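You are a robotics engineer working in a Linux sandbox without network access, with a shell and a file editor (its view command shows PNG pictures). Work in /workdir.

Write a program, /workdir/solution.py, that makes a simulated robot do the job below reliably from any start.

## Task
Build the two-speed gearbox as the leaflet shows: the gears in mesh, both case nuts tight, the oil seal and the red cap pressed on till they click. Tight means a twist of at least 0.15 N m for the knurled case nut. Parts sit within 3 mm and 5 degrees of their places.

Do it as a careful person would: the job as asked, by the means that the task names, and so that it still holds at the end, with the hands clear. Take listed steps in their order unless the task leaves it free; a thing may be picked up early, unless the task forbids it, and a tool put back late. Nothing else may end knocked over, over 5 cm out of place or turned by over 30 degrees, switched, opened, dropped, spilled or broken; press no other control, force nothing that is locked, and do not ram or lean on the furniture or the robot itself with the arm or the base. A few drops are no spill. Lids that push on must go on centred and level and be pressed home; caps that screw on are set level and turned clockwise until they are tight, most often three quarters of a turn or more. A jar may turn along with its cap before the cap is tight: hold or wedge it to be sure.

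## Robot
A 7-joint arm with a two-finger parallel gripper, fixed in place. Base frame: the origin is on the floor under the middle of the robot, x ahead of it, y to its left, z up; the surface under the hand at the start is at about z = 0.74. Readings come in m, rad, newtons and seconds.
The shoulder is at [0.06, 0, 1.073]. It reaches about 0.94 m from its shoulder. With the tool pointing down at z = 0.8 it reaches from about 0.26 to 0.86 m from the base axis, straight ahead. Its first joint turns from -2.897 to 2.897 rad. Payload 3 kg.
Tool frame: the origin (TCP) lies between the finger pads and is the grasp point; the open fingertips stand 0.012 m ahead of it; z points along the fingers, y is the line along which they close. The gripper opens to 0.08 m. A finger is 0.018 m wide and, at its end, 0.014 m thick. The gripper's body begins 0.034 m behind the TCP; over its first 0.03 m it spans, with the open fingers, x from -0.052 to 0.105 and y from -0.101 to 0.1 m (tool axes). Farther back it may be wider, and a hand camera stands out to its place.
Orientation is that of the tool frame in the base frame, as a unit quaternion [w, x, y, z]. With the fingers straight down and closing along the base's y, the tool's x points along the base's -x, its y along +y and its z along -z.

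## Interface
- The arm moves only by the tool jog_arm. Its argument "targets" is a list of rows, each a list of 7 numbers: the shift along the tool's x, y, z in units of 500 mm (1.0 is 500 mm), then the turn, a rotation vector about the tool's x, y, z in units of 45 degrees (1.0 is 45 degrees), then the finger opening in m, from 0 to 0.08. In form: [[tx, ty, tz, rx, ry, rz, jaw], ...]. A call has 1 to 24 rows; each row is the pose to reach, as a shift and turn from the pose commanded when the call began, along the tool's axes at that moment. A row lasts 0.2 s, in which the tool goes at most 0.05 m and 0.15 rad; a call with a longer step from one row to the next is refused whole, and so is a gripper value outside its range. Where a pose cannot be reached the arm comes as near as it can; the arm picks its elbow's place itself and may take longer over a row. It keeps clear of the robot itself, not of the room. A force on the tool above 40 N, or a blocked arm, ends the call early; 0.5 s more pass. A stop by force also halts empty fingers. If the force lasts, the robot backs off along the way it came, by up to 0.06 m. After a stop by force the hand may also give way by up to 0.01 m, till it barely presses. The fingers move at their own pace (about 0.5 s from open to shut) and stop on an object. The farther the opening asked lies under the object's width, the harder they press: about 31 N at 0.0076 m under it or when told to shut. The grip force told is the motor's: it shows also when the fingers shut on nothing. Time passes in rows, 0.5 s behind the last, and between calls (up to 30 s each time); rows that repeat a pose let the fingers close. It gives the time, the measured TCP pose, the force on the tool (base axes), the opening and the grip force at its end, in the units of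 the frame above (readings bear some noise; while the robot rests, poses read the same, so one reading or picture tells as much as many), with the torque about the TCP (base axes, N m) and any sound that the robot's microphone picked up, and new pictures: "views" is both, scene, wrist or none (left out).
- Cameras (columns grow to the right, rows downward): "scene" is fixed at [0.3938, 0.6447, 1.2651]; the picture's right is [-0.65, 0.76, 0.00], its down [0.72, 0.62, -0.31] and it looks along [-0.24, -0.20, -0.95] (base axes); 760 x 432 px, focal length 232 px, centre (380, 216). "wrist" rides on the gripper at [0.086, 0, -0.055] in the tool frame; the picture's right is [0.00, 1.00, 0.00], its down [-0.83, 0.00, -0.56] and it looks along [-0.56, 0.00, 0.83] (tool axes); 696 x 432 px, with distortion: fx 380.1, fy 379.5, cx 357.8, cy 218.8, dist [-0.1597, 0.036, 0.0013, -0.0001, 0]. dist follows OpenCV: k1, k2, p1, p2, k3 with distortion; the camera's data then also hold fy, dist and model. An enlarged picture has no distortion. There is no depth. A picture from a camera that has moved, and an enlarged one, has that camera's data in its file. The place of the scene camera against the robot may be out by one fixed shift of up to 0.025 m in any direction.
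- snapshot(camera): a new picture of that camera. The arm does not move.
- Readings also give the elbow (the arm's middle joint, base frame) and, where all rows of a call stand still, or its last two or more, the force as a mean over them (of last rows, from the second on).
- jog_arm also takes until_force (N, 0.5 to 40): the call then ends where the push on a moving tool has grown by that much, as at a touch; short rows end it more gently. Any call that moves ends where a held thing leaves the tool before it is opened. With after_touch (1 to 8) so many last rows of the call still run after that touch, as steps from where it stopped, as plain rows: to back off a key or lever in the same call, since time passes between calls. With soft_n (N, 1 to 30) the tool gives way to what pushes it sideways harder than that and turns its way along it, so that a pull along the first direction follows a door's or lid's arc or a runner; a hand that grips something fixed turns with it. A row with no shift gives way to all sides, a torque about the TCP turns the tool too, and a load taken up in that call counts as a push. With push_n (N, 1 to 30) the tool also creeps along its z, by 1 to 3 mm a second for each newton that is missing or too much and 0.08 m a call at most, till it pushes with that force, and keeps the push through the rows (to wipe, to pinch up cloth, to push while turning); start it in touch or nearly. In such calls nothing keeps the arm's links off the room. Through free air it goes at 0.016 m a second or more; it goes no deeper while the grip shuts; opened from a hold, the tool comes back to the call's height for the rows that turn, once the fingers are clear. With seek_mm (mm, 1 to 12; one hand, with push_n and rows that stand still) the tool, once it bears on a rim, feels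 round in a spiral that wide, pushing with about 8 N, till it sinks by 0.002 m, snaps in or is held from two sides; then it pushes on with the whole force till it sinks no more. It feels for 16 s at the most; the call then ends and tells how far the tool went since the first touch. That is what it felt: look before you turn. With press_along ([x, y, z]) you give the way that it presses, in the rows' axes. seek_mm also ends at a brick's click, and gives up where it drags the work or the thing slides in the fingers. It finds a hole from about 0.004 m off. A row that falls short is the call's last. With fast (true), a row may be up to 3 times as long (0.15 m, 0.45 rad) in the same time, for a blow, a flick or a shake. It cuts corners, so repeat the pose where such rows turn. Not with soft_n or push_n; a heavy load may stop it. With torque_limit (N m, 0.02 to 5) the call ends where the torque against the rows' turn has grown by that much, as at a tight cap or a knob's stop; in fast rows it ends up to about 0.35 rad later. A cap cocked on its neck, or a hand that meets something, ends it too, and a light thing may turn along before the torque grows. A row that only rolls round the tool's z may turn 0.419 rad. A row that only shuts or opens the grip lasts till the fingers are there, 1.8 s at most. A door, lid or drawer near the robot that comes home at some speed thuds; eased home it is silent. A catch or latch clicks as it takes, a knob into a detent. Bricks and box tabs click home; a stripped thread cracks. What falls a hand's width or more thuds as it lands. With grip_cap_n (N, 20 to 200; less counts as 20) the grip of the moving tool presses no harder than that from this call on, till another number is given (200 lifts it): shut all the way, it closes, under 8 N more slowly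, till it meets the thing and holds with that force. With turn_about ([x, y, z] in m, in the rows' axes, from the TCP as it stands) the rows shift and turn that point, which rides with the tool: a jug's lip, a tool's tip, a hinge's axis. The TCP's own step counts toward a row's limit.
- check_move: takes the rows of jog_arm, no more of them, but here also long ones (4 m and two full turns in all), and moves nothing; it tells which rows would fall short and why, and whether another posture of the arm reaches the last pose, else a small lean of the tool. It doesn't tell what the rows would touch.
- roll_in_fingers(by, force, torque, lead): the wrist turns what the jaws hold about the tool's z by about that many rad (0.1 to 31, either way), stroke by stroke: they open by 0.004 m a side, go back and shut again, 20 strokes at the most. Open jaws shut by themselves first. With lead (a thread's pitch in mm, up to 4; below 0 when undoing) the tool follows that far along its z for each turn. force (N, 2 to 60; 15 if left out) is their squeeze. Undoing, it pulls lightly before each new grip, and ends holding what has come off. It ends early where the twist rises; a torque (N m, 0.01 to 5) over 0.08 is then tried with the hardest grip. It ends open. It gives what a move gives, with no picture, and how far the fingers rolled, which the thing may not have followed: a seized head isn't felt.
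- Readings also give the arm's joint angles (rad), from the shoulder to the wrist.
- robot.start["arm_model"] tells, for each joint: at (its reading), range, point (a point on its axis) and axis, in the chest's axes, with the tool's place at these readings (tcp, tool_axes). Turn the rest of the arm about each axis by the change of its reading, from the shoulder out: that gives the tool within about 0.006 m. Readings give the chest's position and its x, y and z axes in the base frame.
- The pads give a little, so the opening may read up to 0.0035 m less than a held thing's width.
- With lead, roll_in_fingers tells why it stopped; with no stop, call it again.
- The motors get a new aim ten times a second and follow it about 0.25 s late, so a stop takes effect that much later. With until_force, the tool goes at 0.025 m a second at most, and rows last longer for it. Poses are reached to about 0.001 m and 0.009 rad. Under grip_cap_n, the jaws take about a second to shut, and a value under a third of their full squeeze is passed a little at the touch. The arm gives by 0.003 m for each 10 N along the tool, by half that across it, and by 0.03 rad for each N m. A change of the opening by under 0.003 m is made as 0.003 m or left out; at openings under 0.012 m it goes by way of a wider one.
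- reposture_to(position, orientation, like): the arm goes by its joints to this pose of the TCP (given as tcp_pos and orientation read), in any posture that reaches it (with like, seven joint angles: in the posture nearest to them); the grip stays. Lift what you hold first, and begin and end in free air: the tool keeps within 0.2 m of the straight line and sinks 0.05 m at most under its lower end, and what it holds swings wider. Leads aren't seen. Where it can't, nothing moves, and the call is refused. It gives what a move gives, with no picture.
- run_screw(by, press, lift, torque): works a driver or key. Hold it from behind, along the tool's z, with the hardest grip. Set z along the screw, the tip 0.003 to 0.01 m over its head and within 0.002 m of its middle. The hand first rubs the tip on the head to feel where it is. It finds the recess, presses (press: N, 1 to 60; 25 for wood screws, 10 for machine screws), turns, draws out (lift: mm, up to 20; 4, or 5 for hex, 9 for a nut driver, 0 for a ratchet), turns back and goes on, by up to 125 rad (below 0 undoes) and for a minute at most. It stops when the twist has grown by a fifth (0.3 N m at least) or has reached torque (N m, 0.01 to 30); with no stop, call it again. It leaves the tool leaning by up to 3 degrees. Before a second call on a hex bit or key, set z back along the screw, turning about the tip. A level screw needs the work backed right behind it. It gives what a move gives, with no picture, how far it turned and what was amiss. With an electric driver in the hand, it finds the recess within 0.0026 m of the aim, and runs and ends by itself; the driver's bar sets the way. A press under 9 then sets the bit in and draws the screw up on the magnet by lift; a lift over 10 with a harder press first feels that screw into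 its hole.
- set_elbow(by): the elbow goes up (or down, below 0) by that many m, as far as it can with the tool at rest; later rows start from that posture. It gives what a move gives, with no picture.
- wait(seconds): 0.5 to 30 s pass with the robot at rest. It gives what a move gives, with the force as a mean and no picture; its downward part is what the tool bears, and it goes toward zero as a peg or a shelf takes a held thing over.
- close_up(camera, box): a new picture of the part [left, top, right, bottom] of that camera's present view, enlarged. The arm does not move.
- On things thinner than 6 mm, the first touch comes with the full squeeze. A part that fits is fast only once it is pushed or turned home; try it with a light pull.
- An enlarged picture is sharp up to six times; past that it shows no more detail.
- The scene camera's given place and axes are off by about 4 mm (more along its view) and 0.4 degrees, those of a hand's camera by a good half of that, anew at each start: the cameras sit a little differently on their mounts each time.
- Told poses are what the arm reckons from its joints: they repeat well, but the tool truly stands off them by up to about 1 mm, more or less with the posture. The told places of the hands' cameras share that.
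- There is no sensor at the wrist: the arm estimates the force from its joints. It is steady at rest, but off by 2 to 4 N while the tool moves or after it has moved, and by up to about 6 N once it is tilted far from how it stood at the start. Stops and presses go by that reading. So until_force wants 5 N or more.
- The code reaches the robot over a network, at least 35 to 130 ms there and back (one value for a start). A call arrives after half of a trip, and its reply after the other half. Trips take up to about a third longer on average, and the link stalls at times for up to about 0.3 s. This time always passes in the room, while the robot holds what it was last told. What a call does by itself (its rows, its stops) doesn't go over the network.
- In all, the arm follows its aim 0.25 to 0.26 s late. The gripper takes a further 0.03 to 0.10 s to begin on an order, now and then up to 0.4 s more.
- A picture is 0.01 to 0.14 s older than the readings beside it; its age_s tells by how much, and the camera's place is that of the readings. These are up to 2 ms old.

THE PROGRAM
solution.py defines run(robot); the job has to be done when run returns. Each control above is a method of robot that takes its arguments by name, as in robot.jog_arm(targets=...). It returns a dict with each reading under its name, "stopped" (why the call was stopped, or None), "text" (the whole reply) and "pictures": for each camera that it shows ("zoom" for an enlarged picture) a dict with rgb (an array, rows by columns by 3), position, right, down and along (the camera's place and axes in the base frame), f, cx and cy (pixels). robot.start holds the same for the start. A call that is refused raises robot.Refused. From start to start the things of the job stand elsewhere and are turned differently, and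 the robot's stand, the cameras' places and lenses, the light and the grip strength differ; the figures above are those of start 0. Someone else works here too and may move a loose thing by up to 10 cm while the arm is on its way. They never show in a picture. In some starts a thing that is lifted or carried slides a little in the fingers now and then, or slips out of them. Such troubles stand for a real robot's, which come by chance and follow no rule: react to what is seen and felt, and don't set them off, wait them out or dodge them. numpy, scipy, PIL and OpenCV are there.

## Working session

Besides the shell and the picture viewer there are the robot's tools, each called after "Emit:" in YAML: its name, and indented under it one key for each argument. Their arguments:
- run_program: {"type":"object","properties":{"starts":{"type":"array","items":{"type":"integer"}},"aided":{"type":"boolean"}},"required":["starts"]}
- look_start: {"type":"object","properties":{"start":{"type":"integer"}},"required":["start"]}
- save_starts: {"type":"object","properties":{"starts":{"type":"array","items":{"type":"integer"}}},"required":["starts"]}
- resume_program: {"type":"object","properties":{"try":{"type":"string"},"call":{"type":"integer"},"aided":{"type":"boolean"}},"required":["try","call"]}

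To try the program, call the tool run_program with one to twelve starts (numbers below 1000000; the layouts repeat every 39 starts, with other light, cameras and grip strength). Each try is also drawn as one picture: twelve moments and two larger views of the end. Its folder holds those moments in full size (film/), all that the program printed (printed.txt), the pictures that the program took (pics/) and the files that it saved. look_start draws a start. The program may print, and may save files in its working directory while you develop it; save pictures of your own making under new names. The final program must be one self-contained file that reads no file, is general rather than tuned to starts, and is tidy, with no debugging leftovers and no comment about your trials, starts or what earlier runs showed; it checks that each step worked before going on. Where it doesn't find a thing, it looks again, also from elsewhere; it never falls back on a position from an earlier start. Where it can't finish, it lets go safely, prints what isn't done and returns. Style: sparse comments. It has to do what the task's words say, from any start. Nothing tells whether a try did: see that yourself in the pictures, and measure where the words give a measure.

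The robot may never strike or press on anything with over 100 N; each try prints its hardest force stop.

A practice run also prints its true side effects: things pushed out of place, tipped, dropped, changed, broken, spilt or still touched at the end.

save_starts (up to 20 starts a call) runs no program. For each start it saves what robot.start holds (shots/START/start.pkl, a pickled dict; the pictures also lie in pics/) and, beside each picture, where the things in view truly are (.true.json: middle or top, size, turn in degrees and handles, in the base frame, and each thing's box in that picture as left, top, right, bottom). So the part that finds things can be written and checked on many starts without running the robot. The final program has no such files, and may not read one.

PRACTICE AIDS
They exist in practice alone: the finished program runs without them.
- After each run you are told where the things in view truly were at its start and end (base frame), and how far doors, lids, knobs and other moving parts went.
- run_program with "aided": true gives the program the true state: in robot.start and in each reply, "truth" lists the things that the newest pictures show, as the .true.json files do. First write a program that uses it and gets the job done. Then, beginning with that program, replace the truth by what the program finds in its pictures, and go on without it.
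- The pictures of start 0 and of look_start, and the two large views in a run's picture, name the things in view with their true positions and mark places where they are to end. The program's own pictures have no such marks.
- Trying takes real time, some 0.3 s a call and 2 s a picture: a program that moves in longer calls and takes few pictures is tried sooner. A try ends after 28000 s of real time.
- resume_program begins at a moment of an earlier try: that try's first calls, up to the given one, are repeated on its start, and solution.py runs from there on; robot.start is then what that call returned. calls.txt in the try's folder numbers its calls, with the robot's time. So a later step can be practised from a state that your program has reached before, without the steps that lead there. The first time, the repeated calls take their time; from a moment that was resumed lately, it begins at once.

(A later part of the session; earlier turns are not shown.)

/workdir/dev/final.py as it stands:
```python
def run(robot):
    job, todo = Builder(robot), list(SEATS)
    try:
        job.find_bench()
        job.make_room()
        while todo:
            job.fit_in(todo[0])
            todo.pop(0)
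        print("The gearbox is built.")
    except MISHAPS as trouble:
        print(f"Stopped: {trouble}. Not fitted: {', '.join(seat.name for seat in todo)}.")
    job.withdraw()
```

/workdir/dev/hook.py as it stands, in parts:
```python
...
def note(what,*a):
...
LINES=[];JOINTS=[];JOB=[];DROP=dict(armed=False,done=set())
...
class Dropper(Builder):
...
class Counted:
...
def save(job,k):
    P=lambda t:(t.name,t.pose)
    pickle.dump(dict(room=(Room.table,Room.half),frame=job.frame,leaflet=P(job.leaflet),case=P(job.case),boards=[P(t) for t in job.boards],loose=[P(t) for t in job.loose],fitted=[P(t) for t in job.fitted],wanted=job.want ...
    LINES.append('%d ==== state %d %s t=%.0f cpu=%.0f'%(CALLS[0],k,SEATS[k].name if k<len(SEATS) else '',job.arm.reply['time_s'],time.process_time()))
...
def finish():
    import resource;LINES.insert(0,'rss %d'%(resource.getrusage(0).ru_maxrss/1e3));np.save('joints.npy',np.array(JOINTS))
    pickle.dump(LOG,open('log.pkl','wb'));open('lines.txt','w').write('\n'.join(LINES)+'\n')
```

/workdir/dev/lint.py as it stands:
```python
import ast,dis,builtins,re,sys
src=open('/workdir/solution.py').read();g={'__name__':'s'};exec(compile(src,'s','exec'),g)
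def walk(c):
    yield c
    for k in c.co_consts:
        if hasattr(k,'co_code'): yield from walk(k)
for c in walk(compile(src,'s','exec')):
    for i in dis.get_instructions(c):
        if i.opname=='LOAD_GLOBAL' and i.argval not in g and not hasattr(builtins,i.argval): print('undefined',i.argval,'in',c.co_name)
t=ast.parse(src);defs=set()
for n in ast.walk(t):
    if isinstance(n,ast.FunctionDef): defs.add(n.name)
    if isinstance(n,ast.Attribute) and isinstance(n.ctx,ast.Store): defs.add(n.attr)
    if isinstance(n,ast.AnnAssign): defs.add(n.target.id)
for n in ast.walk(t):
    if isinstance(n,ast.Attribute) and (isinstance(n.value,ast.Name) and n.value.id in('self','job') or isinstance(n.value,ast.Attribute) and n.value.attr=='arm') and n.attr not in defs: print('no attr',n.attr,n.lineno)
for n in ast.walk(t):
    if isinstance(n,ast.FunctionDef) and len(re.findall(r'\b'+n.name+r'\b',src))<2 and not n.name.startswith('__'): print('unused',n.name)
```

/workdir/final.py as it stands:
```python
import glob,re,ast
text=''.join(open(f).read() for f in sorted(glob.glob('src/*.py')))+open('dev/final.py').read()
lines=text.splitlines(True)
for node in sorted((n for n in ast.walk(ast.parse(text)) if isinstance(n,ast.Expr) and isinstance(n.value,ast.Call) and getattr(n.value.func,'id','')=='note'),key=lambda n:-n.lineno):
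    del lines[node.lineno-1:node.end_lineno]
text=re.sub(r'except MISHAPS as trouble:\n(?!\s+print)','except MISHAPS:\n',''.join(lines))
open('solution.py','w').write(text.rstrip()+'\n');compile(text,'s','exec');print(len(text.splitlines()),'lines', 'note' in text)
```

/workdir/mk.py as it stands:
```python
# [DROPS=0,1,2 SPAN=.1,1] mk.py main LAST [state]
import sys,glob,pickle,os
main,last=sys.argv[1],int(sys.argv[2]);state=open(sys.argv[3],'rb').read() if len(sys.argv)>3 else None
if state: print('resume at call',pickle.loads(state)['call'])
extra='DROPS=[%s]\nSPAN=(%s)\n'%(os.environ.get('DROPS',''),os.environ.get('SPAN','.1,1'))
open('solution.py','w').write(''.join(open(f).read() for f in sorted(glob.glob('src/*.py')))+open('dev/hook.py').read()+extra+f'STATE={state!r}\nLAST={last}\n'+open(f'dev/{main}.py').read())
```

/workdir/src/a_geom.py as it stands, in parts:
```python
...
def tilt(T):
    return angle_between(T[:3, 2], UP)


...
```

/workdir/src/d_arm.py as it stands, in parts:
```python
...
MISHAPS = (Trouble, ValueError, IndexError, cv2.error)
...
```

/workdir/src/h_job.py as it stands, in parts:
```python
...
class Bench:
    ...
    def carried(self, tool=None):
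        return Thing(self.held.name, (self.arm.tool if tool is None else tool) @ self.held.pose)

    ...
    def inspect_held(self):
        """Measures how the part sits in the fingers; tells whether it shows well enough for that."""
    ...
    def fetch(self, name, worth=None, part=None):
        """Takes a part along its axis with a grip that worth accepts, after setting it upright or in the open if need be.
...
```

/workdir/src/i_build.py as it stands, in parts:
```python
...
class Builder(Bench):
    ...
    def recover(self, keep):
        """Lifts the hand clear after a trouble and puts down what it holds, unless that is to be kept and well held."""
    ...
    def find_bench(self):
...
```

```bash
cd /workdir; cat src/h_job.py
```

```text
# ---------------------------------------------------------------- handling things

HOVER, STEEPEST, SHOVE, FAR = 72.0, 0.88, 34.0, 780.0
OVER_ALL = TABLE + 130


class Bench:
    """What the robot knows of the bench, and how it looks at, fetches and puts down the parts there."""

    def __init__(self, robot):
        self.robot, self.arm = robot, Arm(robot)
        self.frame = self.leaflet = self.case = self.held = self.grip = None
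        self.boards, self.loose, self.fitted, self.disproved, self.unreached = [], [], [], [], []
        self.wanted = [name for name, kind in KINDS.items() for _ in range(kind.count)]
        self.last_seen, self.chance, self.daring, self.shoved = {}, np.random.default_rng(0), 0.0, False

    def gearbox(self):
        return [self.case] + [Thing(part.name, self.case.pose @ part.pose) for part in self.fitted] if self.case else []

    def things(self, but=None):
        return [thing for thing in self.boards + [self.leaflet] + self.gearbox() + self.loose if thing and thing is not but]

    def carried(self, tool=None):
        return Thing(self.held.name, (self.arm.tool if tool is None else tool) @ self.held.pose)

    def missing(self):
        """The wanted parts whose whereabouts are unknown."""
        names = list(self.wanted)
        for part in self.loose + [self.held] * bool(self.held):
            names.remove(part.name)
        return names

    def forget(self, place, radius):
        for part in [part for part in self.loose if norm((part.middle - place)[:2]) <= radius]:
            self.loose.remove(part)
            self.last_seen[part.name] = part.middle

    def disprove(self, part):
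        self.disproved.append(part)
        self.forget(part.middle, 0)

    # ---- moving

    def move(self, *poses, **options):
        if not self.arm.follow(list(poses), **options):
            self.unreached += [] if self.arm.dropped else [poses[-1]]
            raise Trouble(self.arm.reply["stopped"] or "a pose is out of reach")

    def is_near(self, T, distance):
        return norm(T[:3, 3] - self.arm.aim[:3, 3]) < distance and norm(rotvec(inv(T) @ self.arm.aim)) < 0.3

    def aloft(self, T):
        """A tool pose, raised if need be so that the hand and its load pass over what may stand there."""
        points = np.vstack([apply(T, hand_boxes(80)[2]), wrist_hull(T)] + ([self.carried(T).skin] if self.held else []))
        tops = [BOARD + 10 + SHAPES[name].height for name in self.missing()] + [part.skin[:, 2].max() for part in self.loose]
        away = np.linalg.norm(points[:, :2] - self.case.pose[:2, 3], axis=1) if self.case else np.zeros(len(points))
        level = np.interp(away, (85, 150), (OVER_ALL, 14 + max(tops + [BOARD + 25])))
        return shifted(T, max(0.0, (level - points[:, 2]).max()) * UP)

    def travel(self, goal, opening=None):
        """To a pose in free air, with the arm untwisted first: it is less exact and less free when twisted."""
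        if self.arm.twisted and norm(goal[:3, 3] - self.arm.aim[:3, 3]) > 30:
            self.fly(self.aloft(upright_arm(self.arm.aim)), opening)
            self.arm.untwist()
        self.fly(goal, opening)

    def fly(self, goal, opening):
        """Over everything on the way."""
        start = self.arm.aim
        close = norm(goal[:2, 3] - start[:2, 3]) < 20 and norm(rotvec(inv(start) @ goal)) < 0.3
        if opening is not None and opening != self.arm.jaw:
            if self.aloft(start)[2, 3] > start[2, 3] + 1:
                self.move(self.aloft(start), rest=0)
            start, self.arm.jaw = self.arm.aim, opening
        if close:
            return self.move(goal, step=30)
        step = 34.0 if self.held else 46.0
        way, inner = [], min(390.0, radius_of(start[:3, 3]), radius_of(goal[:3, 3]))
        for T in sweep(start, goal, step - 4):
            T = self.aloft(shifted(T, max(0.0, inner - radius_of(T[:3, 3])) * direction(azimuth(T[:3, 3]))))
            T = shifted(T, Room.way_off(T, 25) * bool(way))
            while self.leaflet and way and clearance(T, 80, [self.leaflet]) < 0:
                T = shifted(T, 10 * self.leaflet.pose[:3, 2])
            way.append(T)
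        self.move(*way, goal, step=step)

    def viewpoint(self, point, distance, slant, yaw=None, part=None):
        """A reachable, clear pose that looks at a point about as asked, and past the case at the part if there is one."""
        options, roll = [], wrist_roll(self.arm.aim)
        for turn, lean in itertools.product(np.arange(24) * PI / 12, np.arange(0, 1.2, 0.1)):
            T = aimed_at(point, distance, turn, lean)
            if reachable(T, 695):
                effort = 0.2 * abs(wrist_roll(T) - roll) if yaw is None else abs(wrap(turn - yaw))
                options.append((3 * abs(lean - slant) + effort + self.doubt(T) + (8 * self.hidden(part, T) if part else 0), T))
        for _, T in sorted(options, key=lambda option: option[0]):
            if clearance(T, 80, self.things(), 12) >= 12:
                return T
        raise Trouble("there is no place to look from")

    def hidden(self, part, tool):
        """The share of a part that the case hides from the camera."""
        into = inv(self.case.pose)
        return self.case.shape.hides(apply(into @ part.pose, part.shape.filling[:30]), (into @ tool @ CAMERA)[:3, 3]).mean()

    def doubt(self, T):
        """A cost for poses like those that the arm has failed to get to."""
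        return sum(3.0 for U in self.unreached if norm(T[:3, 3] - U[:3, 3]) < 100 and norm(rotvec(inv(T) @ U)) < 0.35)

    # ---- looking

    def picture(self, point=None, half=0.0):
        """An enlarged wrist picture that shows half millimetres to each side of a point; the whole view without one."""
        box = [0, 0, 696, 432]
        if point is not None:
            x, y, z = apply(inv(self.arm.tool @ CAMERA @ View.mount), point)
            centre = np.array([x, y]) / z
            centre = (358, 219) + 380 * centre * (1 - 0.16 * min(centre @ centre, 1) + 0.036 * min(centre @ centre, 1) ** 2)
            size = np.array([696, 432]) * np.clip(2 * 380 * half / z / 432, 1 / 6, 1)
            corner = np.clip(centre - size / 2, 0, (696, 432) - size)
            box = [int(v) for v in np.r_[corner, corner + size]]
        return View(self.robot.close_up(camera="wrist", box=box)["pictures"]["zoom"], self.arm.tool, self.arm.width)

    def look_round(self):
        """Finds the boards, the leaflet and the case, and learns where the camera sits on the hand."""
        green, places = plan_view([View(self.robot.start["pictures"]["scene"])], lambda view: view.tint("table"), TABLE)
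        toward = azimuth(np.median(places[green > 0.6], 0) if (green > 0.6).any() else self.arm.tool[:3, 3])
        toward += 0.2 * self.daring * self.chance.uniform(-1, 1)
        overview, bench = [], None
        for turns in ((0.35, -0.35), (0.0,), (-0.8, 0.8)):
            for turn in turns:
                self.travel(hand(SHOULDER + 450 * direction(toward + turn) + 127 * UP, toward + turn + PI, 0.22))
                overview.append(self.picture())
            if bench := read_bench(overview):
                break
        else:
            raise Trouble("the bench is not to be seen")
        self.frame, self.boards, self.leaflet, near = bench
        self.travel(self.viewpoint(near + 30 * UP, 330, 0.1, azimuth(near) + PI))
        self.case = Thing("case", find_case(self.picture(near + 30 * UP, 125), near))
        views, middle = [], self.case.middle
        for turn, slant, distance in ((-1.3, 0.7, 220), (0, 0.2, 250), (1.4, 0.75, 290), (3, 0.5, 230)):
            self.travel(self.viewpoint(middle, distance, slant, azimuth(middle) + PI + turn))
            views.append(self.picture(middle, 80))
        self.case.pose = calibrate(self.case.shape, self.case.pose, views)
        score = support(self.case.shape, self.case.pose, views)
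        note("calibrated", score, View.mount)
        if score < 0.4:
            self.case, View.mount = None, np.eye(4)
            raise Trouble("the case is not to be seen")
        views = self.survey(self.tiles(-60))
        for board in self.boards:
            board.pose = fit(SHAPES["board"], board.pose, views, (5, 3, 1.5), (3, 3, 0.3, 0.002, 0.002, 0.01))
        self.leaflet = find_leaflet(overview + views, self.frame) or self.leaflet
        self.spot(views)

    def survey(self, places, slant=0.0):
        """Pictures from above of the places."""
        views = []
        for place in places:
            self.travel(self.viewpoint(place, 390, slant), 80)
            views.append(self.picture(place, 122))
        return views

    def tiles(self, margin):
        corners = np.vstack([apply(inv(self.frame) @ board.pose, board.shape.points) for board in self.boards])
        low, high = corners.min(0)[:2] - margin, corners.max(0)[:2] + margin
        columns, rows = (np.linspace(a, b, 2 + int((b - a) / 225)) for a, b in zip(low, high))
        return [apply(self.frame, (x, y, 5)) for k, x in enumerate(columns) for y in rows[::1 - 2 * (k % 2)]]

    def spot(self, views):
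        """Adds the missing parts that the pictures seem to show on the bench to the loose ones, and returns them."""
        found = take_stock(views, self.missing(), self.boards, [self.leaflet, self.case] + self.loose, self.disproved)
        note("spot", len(views), len(found), [(t.name, int(np.degrees(tilt(t.pose)))) for t in found if tilt(t.pose) > .05 or len(found) < 6], "missing", len(self.missing()) - len(found))
        self.loose += found
        return found

    def spot_on_gearbox(self, name):
        views, middle, side = [], self.case.middle, self.chance.uniform(-PI, PI)
        for turn, slant in ((0, 0.25), (PI, 0.25), (PI / 2, 0.6), (-PI / 2, 0.6)):
            self.travel(self.viewpoint(middle, 330, slant, side + turn), 80)
            views.append(self.picture(middle, 100))
        score, part = rummage(name, views, self.gearbox())
        note("rummage", name, score, views, part)
        self.loose += [part] * (score > LIKELY)
        return [part] * (score > LIKELY)

    def sightings(self, name):
        """Looks for a part ever more widely; yields what may be it."""
        rounds = [(places[k:k + 6], slant) for margin, slant in ((-60, 0.2), (40, 0.35), (130, 0.1))
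                  for places in [self.tiles(margin)] for k in range(0, len(places), 6)]
        gearbox_after = [2, len(rounds)]
        if name in self.last_seen:
            near = np.r_[self.last_seen[name][:2], BOARD]
            rounds = [([near], 0.0), ([near + 110 * direction(k * PI / 2) for k in range(4)], 0.0)] + rounds
            gearbox_after = [1] * (norm((near - self.case.middle)[:2]) < 170) + [4, len(rounds)]
        for number, (places, slant) in enumerate(rounds, 1):
            views = self.survey(places, slant)
            for _ in range(3):
                found = [part for part in self.spot(views) if part.name == name]
                yield from found
                if not found:
                    break
            if number in gearbox_after:
                yield from self.spot_on_gearbox(name)

    def find(self, name):
        """A loose part of that name; any that is missing is looked for."""
        before = dict(self.last_seen)
        for part in self.sightings(name) if name in self.missing() else ():
            if not self.go_and_inspect(part, 0.3):
                self.last_seen.update(before)
            elif name not in self.missing():
                break
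        known = [part for part in self.loose if part.name == name]
        if not known:
            raise Trouble(f"the {name} is not to be found")
        return min(known, key=lambda part: tilt(part.pose) - 9 * covers(self.case, part.middle, 0) + (0.1 + self.daring) * self.chance.random())

    def inspect(self, part):
        """Measures a loose part from close by; a part that isn't there is forgotten."""
        view = self.picture(part.middle, part.shape.extent + 16)
        if covers(self.case, part.middle, 0):
            best = Thing(part.name, fit(part.shape, part.pose, [view], (2, 1.5, 1, 0.7), (1.5, 1.5, 1, 0.05, 0.05, 0.1), blockers=self.gearbox()))
            score = presence(best, [view], self.gearbox()) - 0.1
        else:
            score, best = recognise(part, view, self.boards, look_alikes(part.name, self.wanted))
        note("inspect", best.name, score, view, best)
        if score > LIKELY and best.name == part.name:
            part.pose = with_bore(best, view).pose
            return True
        self.disprove(part)
        if best.name != part.name:
            for mistaken in [thing for thing in self.loose if thing.name == best.name]:
                self.forget(mistaken.middle, 0)
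            self.loose.append(best)
        return False

    def go_and_inspect(self, part, slant):
        try:
            viewpoint = self.viewpoint(part.middle, 190, slant, part=part)
        except Trouble:
            self.disprove(part)
            return False
        self.travel(viewpoint, 80)
        return self.inspect(part)

    def inspect_case(self, radius=20.0, expected=()):
        """Measures the case anew from where the hand is; tells whether it shows."""
        shape, old = self.case.shape, pose((*self.case.pose[:2, 3], TABLE), spin(heading(self.case.pose[:3, 0])))
        view = self.picture(apply(old, (0, 0, 40)), 55 + radius)
        load = [self.carried(view.tool)] if self.held else []

        def fitted(T):
            blockers = [Thing(part.name, T @ part.pose) for part in [*self.fitted, *expected]] + load
            T = fit(shape, T, [view], (3, 2, 1.2, 0.8, 0.6), (3, 3, 0.4, 0.001, 0.001, 0.03), blockers=blockers)
            return support(shape, T, [view], blockers), T

        found = [fitted(old)]
        if found[0][0] < 0.5:
            turns = [old @ spin(turn) for turn in np.arange(-radius, radius + 1, 10) / 200]
            found += [fitted(T) for T in search(view, shape, ("grey", "blue"), turns, radius)[:3]]
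        score, T = max(found, key=lambda pair: pair[0])
        note("case", "", score, view, Thing(self.case.name, T), inv(old) @ T)
        if score > 0.38:
            self.case.pose = T
        return score > 0.38

    def holding(self):
        return not self.arm.dropped and abs(self.arm.width - self.grip.width + 1) < 4.5

    def inspect_held(self):
        """Measures how the part sits in the fingers; tells whether it shows well enough for that."""
        name, shape = self.held.name, self.held.shape
        if not self.holding():
            raise Trouble(f"the {name} is not in the fingers")
        part = self.carried()
        view = self.picture(part.middle if shape.radius < 50 else None, shape.extent + 6)
        score, part = in_fingers(self.held, view)
        note("held", name, score, view, part, inv(self.held.pose) @ inv(view.tool) @ part.pose)
        if score < (0.38 if "shaft" in name else 0.43):
            return False
        self.held.pose = inv(view.tool) @ (end_for_end(part) if wrong_end(part, view) > 0.03 else with_bore(part, view).pose)
< truncated lines 283-393 >
...P)))
            for cost, resting, tool in sorted(options, key=lambda option: option[0]):
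                if abs(lean - PI / 2) > 0.5 or self.can_stand_up(Thing(part.name, resting @ inv(local)), things):
                    if clearance(tool, opening, things) > 3:
                        return cost, tool
        return None

    def restage(self, part, shifts=(0,)):
        """A grip that lets a part be set down in the open, more upright if it can be, with the spots and the lean for that."""
        kind, spots, known = KINDS[part.name], self.clear_spots(part), {}
        (low, high), slant = kind.span, tilt(part.pose)
        spare = min(0.4, np.arctan2(2 * part.shape.pieces[0].size.max() - 2, part.shape.height) / 2) * (part.shape.radius < 50)
        if slant > 2.1:
            leans = [(PI / 2, 0), (PI / 2 + 0.2, 1), (PI, 10)]
        else:
            leans = [(0.0, 0), (spare / 2, 1), (spare, 2)] + [(PI / 2, 10)] * (slant > 0.8)
        heights = np.linspace(low + 1, high - 1, 6) if slant > 0.8 else TIP + np.linspace(min(kind.tip, low + 1.5), max(kind.tip, high - 4), 3)
        if 0.8 < slant < 2.1:
            part.pose = part.pose @ spin(np.arctan2(part.pose[2, 1], part.pose[2, 0]))
        grips = list(grips_on(part, self.boards, np.radians(np.arange(-180, 180, 5)), heights, shifts))

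        def worth(grip):
            key = tuple(np.round(np.r_[inv(grip.local)[::2, 2] * 30, inv(grip.local)[::2, 3]]))
            if key not in known and clearance(part.pose @ grip.local, grip.width + 3, [part]) > 0:
                ways = ((lean, cost, self.way_down(part, grip.local, grip.opening, spots[:10 if cost > 5 else 4], lean)) for lean, cost in leans)
                known[key] = next(((way[0] + cost, (spots, lean)) for lean, cost, way in ways if way), None)
            return known.get(key)

        for grip in grips:
            grip.cost += 1.5 * angle_between((part.pose @ grip.local)[:3, 2], -UP)
        return self.best_grip(part, grips, worth)

    def askew(self, part):
        """Like restage, for a lying part that the fingers can only take at an angle; it swings into line as they shut."""
        lying, middle, things = Thing(part.name, part.pose), part.middle, self.things(but=part)
        for skew in (0.25, -0.25, 0.5, -0.5) if 0.8 < tilt(part.pose) < 2.1 else ():
            part.pose = pose(middle, spin(skew)) @ shifted(lying.pose, -middle)
            if plan := self.restage(part):
                tool, plan[0].opening = part.pose @ plan[0].local, plan[0].width + 12 + 30 * abs(skew)
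                if clearance(tool, plan[0].opening, things + [lying]) > 0.5:
                    return plan
        part.pose = lying.pose
        return None

    def set_down(self, spots, lean):
        """Puts the held part on a clear spot."""
        part, opening = self.carried(), min(80.0, self.grip.width + 9)
        way = self.way_down(part, inv(self.held.pose), opening, spots, lean)
        if way is None:
            raise Trouble(f"there is no way to set the {part.name} down")
        self.travel(shifted(way[1], 40 * UP))
        spots = sorted(spots, key=lambda spot: norm(spot - self.carried().middle))
        if self.inspect_held() and (exact := self.way_down(part, inv(self.held.pose), opening, spots, lean)):
            way = exact
            self.travel(shifted(way[1], 40 * UP))
            self.move(shifted(way[1], 7 * UP), step=15)
        self.approach(shifted(way[1], -0.3 * UP), 6, 1.5)
        part = self.carried()
        note("set down", part.name, np.degrees(tilt(part.pose)), np.degrees(tilt(self.arm.tool @ FLIP)))
        self.let_go(opening)
        self.loose.append(Thing(part.name, top_up(part)))

    def put_aside(self):
        """Lowers whatever the fingers hold onto a clear spot, by feel."""
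        part = self.carried()
        spot = self.clear_spots(part)[0]
        tool = hand(spot + (TIP + 2) * UP, azimuth(spot) + PI + 0.8)
        tool = shifted(tool, (spot - self.carried(tool).middle) * (1, 1, 0))
        self.travel(shifted(tool, min(90.0, 2 * part.shape.extent + 10) * UP))
        self.approach(tool, 6, 2.0)
        self.let_go(min(80.0, self.arm.width + 15))

    def freedom(self, part, things):
        """How many ways the hand has to come down on a part."""
        tools = [hand(part.middle, yaw) for yaw in (heading(part.pose[:3, 2]) + np.arange(2) * PI if abs(part.pose[2, 2]) < 0.7 else np.arange(4) * PI / 2)]
        opening = min(80.0, KINDS[part.name].grips[0][2] + 10)
        tools = [shifted(T, (1 - headroom(T, opening, self.boards)) * UP) for T in tools]
        return sum(reachable(T) and clearance(T, opening, things) > 3 for T in tools)

    def push_path(self, moved, others, angle, stroke, yaw, toward, lean, aside, rise):
        """The path on which the shut fingers push the moved things, their tips so high over the ground; None if it isn't clear."""
        way, across = direction(angle), direction(angle + PI / 2)
        middle, skin = moved[0].middle, moved[0].skin[moved[0].skin[:, 2] > TABLE + rise]
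        tool = pose(middle, rot(lean * direction(toward + PI / 2)) @ hand((0, 0, 0), yaw)[:3, :3])
        tips = apply(tool, [(x, y, TIP) for x in (-9, 9) for y in (-14.5, 14.5)])
        skin = skin[np.abs((skin - middle) @ across - aside) < np.ptp(tips @ across) / 2]
        if not len(skin):
            return None
        behind = np.ptp(tips @ way) / 2 + 2 - ((skin - middle) @ way).min()
        tool = shifted(tool, middle - tips.mean(0) - behind * way + aside * across)
        path = [shifted(tool, share * (stroke + 2) * way) for share in (0, 0.5, 1)]
        lift = max(-3, rise - min(headroom(T, 0, self.boards) for T in path))
        path = [shifted(T, lift * UP) for T in path]
        touching = skin[:, 2].max() - tips[:, 2].min() - (path[0][2, 3] - middle[2]) > 2.5 and clearance(path[1], 0, moved) < 0
        if touching and all(reachable(T) for T in path) and not self.doubt(path[0]) and clearance(path[0], 0, moved) > 0.5:
            return path if all(clearance(T, 0, others) > 1 for T in path) else None
        return None

    def way_out(self, part):
        """A path that pushes a part toward open ground, or None."""
        skin, things, options = part.skin[::4], self.things(but=part), []
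        around = np.vstack([thing.skin for thing in things])
        around = around[(around[:, 2] > skin[:, 2].min() + 3) & (around[:, 2] < skin[:, 2].max() + 5)]
        around = KDTree(np.vstack([around, part.middle + 500])[:, :2])
        leans = [(azimuth(part.middle), lean) for lean in (0, -0.3, -0.6, 0.2, 0.5)]
        leans += [(heading(part.middle - self.case.middle), lean) for lean in (0.3, 0.55)]
        for angle, stroke in itertools.product(np.arange(16) * PI / 8, (25.0, 45.0)):
            way = direction(angle)
            room = [around.query((skin + share * stroke * way)[:, :2])[0].min() for share in (0, 0.2, 0.5, 1)]
            if min(room[1:]) < min(room[0], 3) - 0.5 or Room.inset(part.middle + 2 * stroke * way) < min(70, Room.inset(part.middle)):
                continue
            if radius_of(part.middle + stroke * way) > max(FAR, radius_of(part.middle)):
                continue
            gain = min(room[-1], 35) / 10 + 2 * min(2, self.freedom(Thing(part.name, shifted(part.pose, stroke * way)), things)) - stroke / 40
            cost = abs(radius_of(part.middle + stroke * way) - 520) / 60 - gain + self.daring * self.chance.random()
            options += [(cost + abs(lean) + abs(aside) / 4, angle, stroke, angle + turn, toward, lean, aside)
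                        for turn, (toward, lean), aside in itertools.product(np.arange(4) * PI / 2, leans, (0, 9, -9))]
        return next(filter(None, (self.push_path([part], things, *option[1:], 1.2) for option in sorted(options))), None)

    def way_to_make_room(self, part):
        """A path that pushes the gearbox a little way off a part that is hemmed in beside it, or None."""
        away, others = self.case.middle - part.middle, [self.leaflet] + self.boards + self.loose
        angle = heading(away) + wrap(heading(self.case.pose[:3, 0]) - heading(away), PI / 2)
        if self.shoved or norm(away[:2]) > 190 or Room.inset(self.case.skin + SHOVE * direction(angle)) < 5:
            return None
        stances = itertools.product((36, 42, 54, 66), (0, 0.2, 0.4), (azimuth(part.middle), angle), angle + np.arange(8) * PI / 4)
        paths = (self.push_path(self.gearbox(), others, angle, SHOVE, yaw, toward, -lean, 0, rise) for rise, lean, toward, yaw in stances)
        return next(filter(None, paths), None)

    def way_to_drag(self, part):
        """For a far part: a pose at which the shut fingertips bear on its top, and a shift that draws it nearer; or None."""
        others, outward, skin = self.things(but=part), azimuth(part.middle), part.skin
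        walls = [thing for thing in others if tilt(part.pose) < 0.1 or thing not in self.boards]
        near = np.clip((part.middle - skin) @ direction(outward), 0, None).max()
        for turn, share, lean in itertools.product((0, 0.4, -0.4, 0.8, -0.8, 1.2, -1.2), (0.4, 0.7), np.arange(0.2, 0.8, 0.1)):
            way = -45 * direction(outward + turn)
            spot = part.middle - share * near * direction(outward)
            tool = hand(spot, outward, lean)
            tool = shifted(tool, spot - apply(tool, (-9, 0, TIP)))
            tool = shifted(tool, (2 - headroom(shifted(tool, way), 0, self.boards)) * UP)
            path = [shifted(tool, part_way * way) for part_way in (0, 0.5, 1)]
            if reachable(tool, 712) and not self.doubt(tool) and all(clearance(T, 0, others) > 1 for T in path):
                if not any(clashes(Thing(part.name, shifted(part.pose, part_way * way)), walls, 1.0) for part_way in (0.3, 1)):
                    return tool, way
        return None

    def drag(self, part, tool, way):
        """Bears lightly on a part and draws it along; returns how far."""
        self.travel(shifted(tool, (part.skin[:, 2].max() - TABLE + 10) * UP), 0)
        self.approach(tool, 8, 1.2)
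        start = shifted(self.arm.aim, -2 * UP)
        self.arm.follow([start, shifted(start, way)], 3, pressing=True)
        gone = (self.arm.aim - start)[:3, 3] * (1, 1, 0)
        note("drag", np.round(gone), start[2, 3] - tool[2, 3], self.arm.reply["ft_force"])
        self.move(shifted(self.arm.aim, 45 * UP), step=10)
        return gone

    def push(self, path, force):
        """Pushes along a path with the shut fingers; returns how far they went."""
        self.travel(shifted(path[0], 40 * UP), 0)
        if self.approach(path[0], 8):
            self.arm.follow(path[1:], 3, until_force=force)
        else:
            self.unreached.append(path[0])
        gone = (self.arm.aim - path[0])[:3, 3] * (1, 1, 0)
        note("push", np.round(gone), self.arm.reply["ft_force"])
        self.move(shifted(self.arm.aim, -0.1 * gone), shifted(self.arm.aim, 45 * UP), step=10)
        return gone

    def nudge(self, part):
        """Gets a part that offers no grip into the open."""
        drag = self.way_to_drag(part) if radius_of(part.middle) > FAR else None
        path = None if drag and self.chance.random() > 0.3 * self.daring else self.way_out(part)
        if path or drag:
            place = part.middle + (self.push(path, 12) if path else self.drag(part, *drag))
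            self.forget(part.middle, 0)
            self.last_seen[part.name] = place
        elif path := self.way_to_make_room(part):
            self.shoved, self.case.pose = True, shifted(self.case.pose, 0.93 * self.push(path, 30))
            self.travel(self.viewpoint(self.case.middle, 300, 0.3), 80)
            self.inspect_case(40.0)
        else:
            self.disprove(part)
            raise Trouble(f"there is no grip on the {part.name}")

    def from_case(self, points):
        """How far the points lie outside the case's wall."""
        return OUTLINE.size_at(apply(inv(self.case.pose), points)[..., :2]) - 32

    def hemmed(self, part):
        """Whether the gearbox, as it grows, may keep the hand from a part."""
        return self.from_case(part.middle) < (115 if 0.1 < tilt(part.pose) else 60) and part.shape.radius < 50

    def fetch(self, name, worth=None, part=None):
        """Takes a part along its axis with a grip that worth accepts, after setting it upright or in the open if need be.
        Without worth, the part is only moved away from the case."""
        seen, shifts = False, 0
        for _ in range(14):
            if part not in self.loose:
                part, seen = self.find(name), False
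            if not worth and not self.hemmed(part):
                return
            plan = worth and self.straight_grip(part, worth)
            grip, staging = (plan[0], None) if plan else self.restage(part) or self.askew(part) or self.restage(part, (-6.5, 6.5)) or (None, None)
            if not plan and shifts > 1 and tilt(part.pose) < 0.1:
                break
            if grip is None and seen:
                self.nudge(part)
                seen = False
                continue
            hover = grip and self.hover(part, grip)
            blind = grip is None or self.hidden(part, hover) > 0.25
            if blind and not seen:
                seen = self.go_and_inspect(part, 0.4)
                continue
            if not (seen and self.is_near(hover, 8)):
                self.travel(hover, 80)
                if not blind:
                    seen = self.inspect(part)
                    continue
            self.clasp(part, grip)
            self.move(shifted(self.arm.aim, 16 * UP), step=5, rest=0)
            if plan:
                return
            shifts += tilt(part.pose) < 0.1
            self.set_down(*staging)
            part, seen = self.loose[-1], False
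        raise Trouble(f"the {name} could not be taken")

    def free_hand(self):
        """Lifts the hand clear after a trouble; what is caught on the gearbox is let go rather than pulled at."""
        self.arm.follow([self.arm.tool])
        if not self.held and self.arm.width > self.arm.jaw + 3:
            self.arm.grip(min(80.0, self.arm.width + 6))
        if self.held:
            low = self.aloft(self.arm.aim)[2, 3] > self.arm.aim[2, 3] + 25
            lost = self.arm.dropped or self.arm.width < 3 or (low and not self.holding())
            if low and not lost:
                self.arm.follow([shifted(self.arm.aim, 25 * UP)], 2.5, until_force=12, pressing=True)
            if lost or (low and self.arm.reply["stopped"]):
                self.arm.follow([self.arm.tool])
                self.let_go(min(80.0, max(self.arm.width, self.grip.width * (self.arm.width > 3)) + 5))
        self.arm.follow([self.aloft(self.arm.aim)], 10)
        if self.arm.cramped:
            self.arm.follow(self.arm.way_back(), 34)
            note("unwound", np.round(self.arm.joints, 2))
```

```bash
cd /workdir; cp -r src bak/src_09; cat dev/hook.py | head -80; cat dev/l.sh; cat > dev/main5.py <<'EOF'
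def run(robot):
    import traceback
    job=Dropper(Counted(robot));JOB.append(job)
    try:
        job.find_bench();save(job,0)
        for n in range(4):
            try:
                job.fetch("sprocket",lambda grip:(0,None));job.inspect_held();LINES.append('GOT tilt %.0f'%np.degrees(tilt(job.carried().pose)));break
            except MISHAPS as t:
                note("TROUBLE",t);job.daring=.3*n;job.recover(keep=False)
    except Exception: LINES.append(traceback.format_exc()[-900:])
    last=LINES[-1][-100:].strip().splitlines()[-1]
    finish();print(last,'|',len([l for l in LINES if 'TROUBLE' in l]),'troubles')
EOF
python3 mk.py main5 0
```

```text
import pickle,time
LOG=[];CALLS=[0]
def note(what,*a):
    out=[]
    for x in a:
        if isinstance(x,(View,Thing)): continue
        if isinstance(x,list) and x and isinstance(x[0],View):
            pickle.dump(dict(views=[pack(v) for v in x],name=a[0],gearbox=[(t.name,t.pose) for t in JOB[0].gearbox()],mount=View.mount,cast=View.cast),open('rummage%d.pkl'%CALLS[0],'wb'))
            out.append('%s tilt %.0f'%(np.round(apply(inv(JOB[0].case.pose),a[-1].middle),1),np.degrees(tilt(a[-1].pose))) if a[-1] else 'none');continue
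        if isinstance(x,Exception) and not isinstance(x,Trouble):
            import traceback;out.append('BUG '+''.join(traceback.format_exception(x))[-500:]);continue
        if isinstance(x,list) and x and isinstance(x[0],float): out.append(' '.join('%.2f'%u for u in x));continue
        if isinstance(x,np.ndarray) and x.shape==(4,4): out.append('%s %s'%(" ".join("%.2f"%u for u in x[:3,3]),"| "+" ".join("%.1f"%u for u in np.degrees(rotvec(x)))))
        elif isinstance(x,(float,np.floating)): out.append('%.2f'%x)
        else: out.append(str(x))
    v=[x for x in a if isinstance(x,View)];t=[x for x in a if isinstance(x,Thing)]
    if v and t:
        if what=='inspect': out.append('%s tilt %.0f'%(np.round(t[0].middle,1),np.degrees(tilt(t[0].pose))))
        w=copy.copy(v[0]);w.rgb=cv2.imencode('.jpg',w.rgb,[1,97])[1];w.log=None;w.tensors={};w.tints=None
        LOG.append(dict(what=what,view=w.__dict__,name=t[0].name,pose=t[0].pose.copy(),mount=View.mount.copy(),cast=View.cast.copy(),call=CALLS[0],text=' '.join(out)))
    LINES.append('%d %s%s %s'%(CALLS[0],what,'#%d'%(len(LOG)-1) if v else '',' '.join(out)))
LINES=[];JOINTS=[];JOB=[];DROP=dict(armed=False,done=set())
def pack(v):
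    w=copy.copy(v);w.rgb=cv2.imencode('.jpg',w.rgb,[1,97])[1];w.log=None;w.tensors={};w.tints=None;return w.__dict__
class Dropper(Builder):
    def line_up(s,seat):
        key=SEATS.index(seat);DROP['armed']=key in DROPS and key not in DROP['done'];DROP['key']=key
        return super().line_up(seat)
def dropping(r,k):
    rows=[list(x) for x in k['targets']]
    if len(rows)<6: return None
    DROP['armed']=False;DROP['done'].add(DROP['key']);rng=np.random.default_rng([DROP['key'],int(abs(rows[-1][0])*1e6)])
    n=int(np.clip(rng.uniform(*SPAN)*len(rows),1,len(rows)-1));rows=rows[:n+1];rows[-2][6]=rows[-1][6]=min(.08,JOB[0].arm.width/1000+.012)
    r.jog_arm(targets=rows);out=dict(r.jog_arm(targets=[[0]*7]));CALLS[0]+=1
    out['stopped']='EMULATED in row %d of %d: the held thing left the tool'%(n,len(k['targets']));out['text']=out['stopped'];return out
class Counted:
    def __init__(s,r): s.r=r;s.start=r.start;s.Refused=r.Refused
    def __getattr__(s,n):
        f=getattr(s.r,n)
        def g(**k):
            CALLS[0]+=1;r=(n=='jog_arm' and DROP['armed'] and dropping(s.r,k)) or f(**k)
            if 'joint angles' in r: JOINTS.append([CALLS[0]]+list(r['joint angles'])+list(r['tcp_pos'])+list(r['orientation']))
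            x=[l for l in r["text"].splitlines() if any(w in l.lower() for w in("sound","heard","click","thud","crack","reach","slid","left"))];st=str(r.get("stopped")).replace("the force on the tool changed by as much as was asked; the commanded pose now lies on the row's line, as far along as the tool got","touch")
            if x or (r.get('stopped') and n!='check_move'): LINES.append('%d   [%s] %s'%(CALLS[0],n,' | '.join(x+[st])[:260]))
            return r
        return g
def save(job,k):
    P=lambda t:(t.name,t.pose)
    pickle.dump(dict(room=(Room.table,Room.half),frame=job.frame,leaflet=P(job.leaflet),case=P(job.case),boards=[P(t) for t in job.boards],loose=[P(t) for t in job.loose],fitted=[P(t) for t in job.fitted],wanted=job.wanted,aim=job.arm.aim,jaw=job.arm.jaw,mount=View.mount,cast=View.cast,last_seen=job.last_seen,k=k,call=CALLS[0]),open('state%02d.pkl'%k,'wb'))
    LINES.append('%d ==== state %d %s t=%.0f cpu=%.0f'%(CALLS[0],k,SEATS[k].name if k<len(SEATS) else '',job.arm.reply['time_s'],time.process_time()))
def load(job,d):
    Room.table,Room.half=d.get('room',(d['frame']@pose((5,85,0)),np.array([590,340.])));job.frame=d['frame'];job.leaflet=Thing(*d['leaflet']);job.case=Thing(*d['case']);job.wanted=d['wanted'];job.last_seen=d.get('last_seen',{})
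    job.boards,job.loose,job.fitted=([Thing(*t) for t in d[k]] for k in('boards','loose','fitted'))
    job.arm.aim,job.arm.jaw,View.mount,View.cast=job.arm.tool if d['aim'] is None else d['aim'],d['jaw'],d['mount'],d['cast'];CALLS[0]=d['call']
def finish():
    import resource;LINES.insert(0,'rss %d'%(resource.getrusage(0).ru_maxrss/1e3));np.save('joints.npy',np.array(JOINTS))
    pickle.dump(LOG,open('log.pkl','wb'));open('lines.txt','w').write('\n'.join(LINES)+'\n')
#!/bin/bash
# l.sh BATCH START
cut -c1-${W:-120} /workdir/runs/$1_start$2/lines.txt | grep -v '\[jog_arm\] stopped in row [0-9]*: touch$'
```

Emit:
run_program:
  starts: [19,58]

```text
start 19: the program ran to its end; ended at 119 s after 69 calls; force stops 0; side effects: gb sprocket is still touched; picture: runs/053_start19/film.png
truly, at the start (base frame, m): gearbox case middle [0.244, 0.585, 0.787], turned -5.0 degrees; ball bearing middle [0.067, 0.397, 0.754], turned 63.0 degrees; ball bearing middle [0.076, 0.661, 0.751], turned -56.0 degrees; long main shaft middle [0.005, 0.475, 0.791], turned -7.0 degrees; short lay shaft middle [0.107, 0.376, 0.768], turned 82.0 degrees; large gear middle [0.455, 0.364, 0.753], turned 66.0 degrees; small pinion middle [0.553, 0.372, 0.753], turned 123.0 degrees; black selector ring middle [0.615, 0.554, 0.755], turned 70.0 degrees; bronze spacer middle [0.451, 0.545, 0.755], turned -75.0 degrees; large brass gear middle [0.525, 0.633, 0.753], turned 143.0 degrees; small brass gear middle [0.517, 0.443, 0.753], turned -140.0 degrees; thrust washer middle [0.62, 0.495, 0.758], turned 3.0 degrees; brass dowel middle [0.102, 0.585, 0.76], turned -101.0 degrees; brass dowel middle [-0.007, 0.522, 0.76], turned 168.0 degrees; green case gasket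 middle [-0.115, 0.452, 0.758], turned -7.0 degrees; gearbox cover middle [-0.089, 0.649, 0.773], turned 125.0 degrees
truly, at the end (base frame, m): gearbox case middle [0.244, 0.585, 0.787], turned -5.0 degrees; ball bearing middle [0.067, 0.397, 0.754], turned 63.0 degrees; ball bearing middle [0.076, 0.661, 0.751], turned -56.0 degrees; long main shaft middle [0.005, 0.475, 0.791], turned -7.0 degrees; short lay shaft middle [0.107, 0.376, 0.768], turned 82.0 degrees; large gear middle [0.455, 0.364, 0.753], turned 66.0 degrees; small pinion middle [0.553, 0.372, 0.753], turned 123.0 degrees; black selector ring middle [0.615, 0.554, 0.755], turned 70.0 degrees; bronze spacer middle [0.451, 0.545, 0.755], turned -75.0 degrees; large brass gear middle [0.525, 0.633, 0.753], turned 143.0 degrees; small brass gear middle [0.517, 0.443, 0.753], turned -140.0 degrees; thrust washer middle [0.62, 0.495, 0.758], turned 3.0 degrees; green case gasket middle [-0.115, 0.452, 0.758], turned -7.0 degrees; gearbox cover middle [-0.089, 0.649, 0.773], turned 125.0 degrees; chain sprocket middle [0.637, 0.412, 0.768], turned -128.0 degrees; knurled case nut middle [-0.13, 0.348, 0.746], turned 98.0 degrees
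GOT tilt 0 | 0 troubles

start 58: the program ran to its end; ended at 153 s after 82 calls; force stops 0; side effects: gb sprocket is still touched; picture: runs/053_start58/film.png
truly, at the start (base frame, m): gearbox case middle [0.245, 0.585, 0.787], turned -5.0 degrees; ball bearing middle [0.068, 0.397, 0.754], turned 63.0 degrees; ball bearing middle [0.076, 0.661, 0.751], turned -56.0 degrees; long main shaft middle [0.005, 0.475, 0.791], turned -7.0 degrees; short lay shaft middle [0.107, 0.376, 0.768], turned 82.0 degrees; large gear middle [0.455, 0.364, 0.753], turned 66.0 degrees; small pinion middle [0.553, 0.372, 0.753], turned 123.0 degrees; black selector ring middle [0.615, 0.554, 0.755], turned 70.0 degrees; bronze spacer middle [0.451, 0.545, 0.755], turned -75.0 degrees; large brass gear middle [0.526, 0.633, 0.753], turned 143.0 degrees; small brass gear middle [0.517, 0.443, 0.753], turned -140.0 degrees; thrust washer middle [0.62, 0.495, 0.758], turned 3.0 degrees; brass dowel middle [0.102, 0.585, 0.76], turned -101.0 degrees; brass dowel middle [-0.007, 0.522, 0.76], turned 168.0 degrees; green case gasket middle [-0.115, 0.452, 0.758], turned -7.0 degrees; gearbox cover middle [-0.088, 0.649, 0.773], turned 125.0 degrees
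truly, at the end (base frame, m): gearbox case middle [0.245, 0.585, 0.787], turned -5.0 degrees; ball bearing middle [0.068, 0.397, 0.754], turned 63.0 degrees; ball bearing middle [0.076, 0.661, 0.751], turned -56.0 degrees; long main shaft middle [0.005, 0.475, 0.791], turned -7.0 degrees; short lay shaft middle [0.107, 0.376, 0.768], turned 82.0 degrees; large gear middle [0.455, 0.364, 0.753], turned 66.0 degrees; small pinion middle [0.553, 0.372, 0.753], turned 123.0 degrees; black selector ring middle [0.615, 0.554, 0.755], turned 70.0 degrees; bronze spacer middle [0.451, 0.545, 0.755], turned -75.0 degrees; large brass gear middle [0.526, 0.633, 0.753], turned 143.0 degrees; small brass gear middle [0.517, 0.443, 0.753], turned -140.0 degrees; thrust washer middle [0.62, 0.495, 0.758], turned 3.0 degrees; green case gasket middle [-0.115, 0.452, 0.758], turned -7.0 degrees; gearbox cover middle [-0.088, 0.649, 0.773], turned 125.0 degrees; chain sprocket middle [0.657, 0.394, 0.77], turned -127.0 degrees; knurled case nut middle [-0.13, 0.348, 0.746], turned 98.0 degrees
GOT tilt 0 | 0 troubles
```

```bash
cd /workdir; W=170 dev/l.sh 053 19; echo; W=170 dev/l.sh 053 58
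```

```text
rss 348
4 leaflet 0.91
14 calibrated 0.69 1.30 -3.14 4.14 | -0.1 0.0 -0.1
34 leaflet 1.50
34 spot 10 20 [('nut', 179), ('sprocket', 19)] missing 0
34 ==== state 0 bearing t=53 cpu=13
36 inspect#0 sprocket 0.61 [654.1 656.5 751.2] tilt 21
41 drag [-30. -33.   0.] -2.00 2.40 1.80 6.40
45 spot 1 1 [('sprocket', 0)] missing 0
47 inspect#1 sprocket 0.57 [628.4 631.2 753. ] tilt 0
49 inspect#2 sprocket 0.77 [628.8 631.5 753. ] tilt 0
53 gripped sprocket 51.70 51.60 36.40
56 held#3 sprocket 0.77 0.01 -0.57 0.31 | 0.2 -0.1 -0.2
59 set down sprocket 0.48 29.89
64 inspect#4 sprocket 0.65 [636.5 411.8 753. ] tilt 0
67 gripped sprocket 52.20 51.60 35.60
69 held#5 sprocket 0.72 -0.02 0.36 0.04 | 0.1 0.0 -0.1
GOT tilt 0

rss 348
4 leaflet 0.87
14 calibrated 0.62 1.53 -0.69 2.87 | 0.1 0.0 0.1
34 leaflet 1.41
34 spot 10 20 [('sprocket', 19)] missing 0
34 ==== state 0 bearing t=56 cpu=12
36 inspect#0 sprocket 0.62 [653.9 657.5 751.8] tilt 23
41 drag [-30. -33.   0.] 2.77 0.00 -1.60 0.40
45 spot 1 1 [('sprocket', 16)] missing 0
47 inspect#1 sprocket 0.63 [648.  657.  751.6] tilt 22
49 inspect#2 sprocket 0.68 [647.8 656.8 752.3] tilt 24
54 drag [-30. -34.   0.] 3.91 0.30 -0.50 6.30
58 spot 1 1 [('sprocket', 0)] missing 0
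60 inspect#3 sprocket 0.53 [619.2 627.  754.1] tilt 5
62 inspect#4 sprocket 0.73 [618.6 626.8 753. ] tilt 0
66 gripped sprocket 51.70 51.60 31.00
69 held#5 sprocket 0.77 0.15 0.51 0.13 | -0.2 -0.2 0.4
72 set down sprocket 0.42 25.13
77 inspect#6 sprocket 0.65 [656.4 395.3 753. ] tilt 0
80 gripped sprocket 52.50 51.60 31.00
82 held#7 sprocket 0.70 0.60 -0.17 -0.10 | 0.1 -0.1 0.0
GOT tilt 0
```

```bash
cd /workdir; python3 dev/lint.py; python3 final.py; cp solution.py bak/final_03.py
```

```text
no attr NORMALS 129
unused run
unused fit_in
unused withdraw
2225 lines False
```

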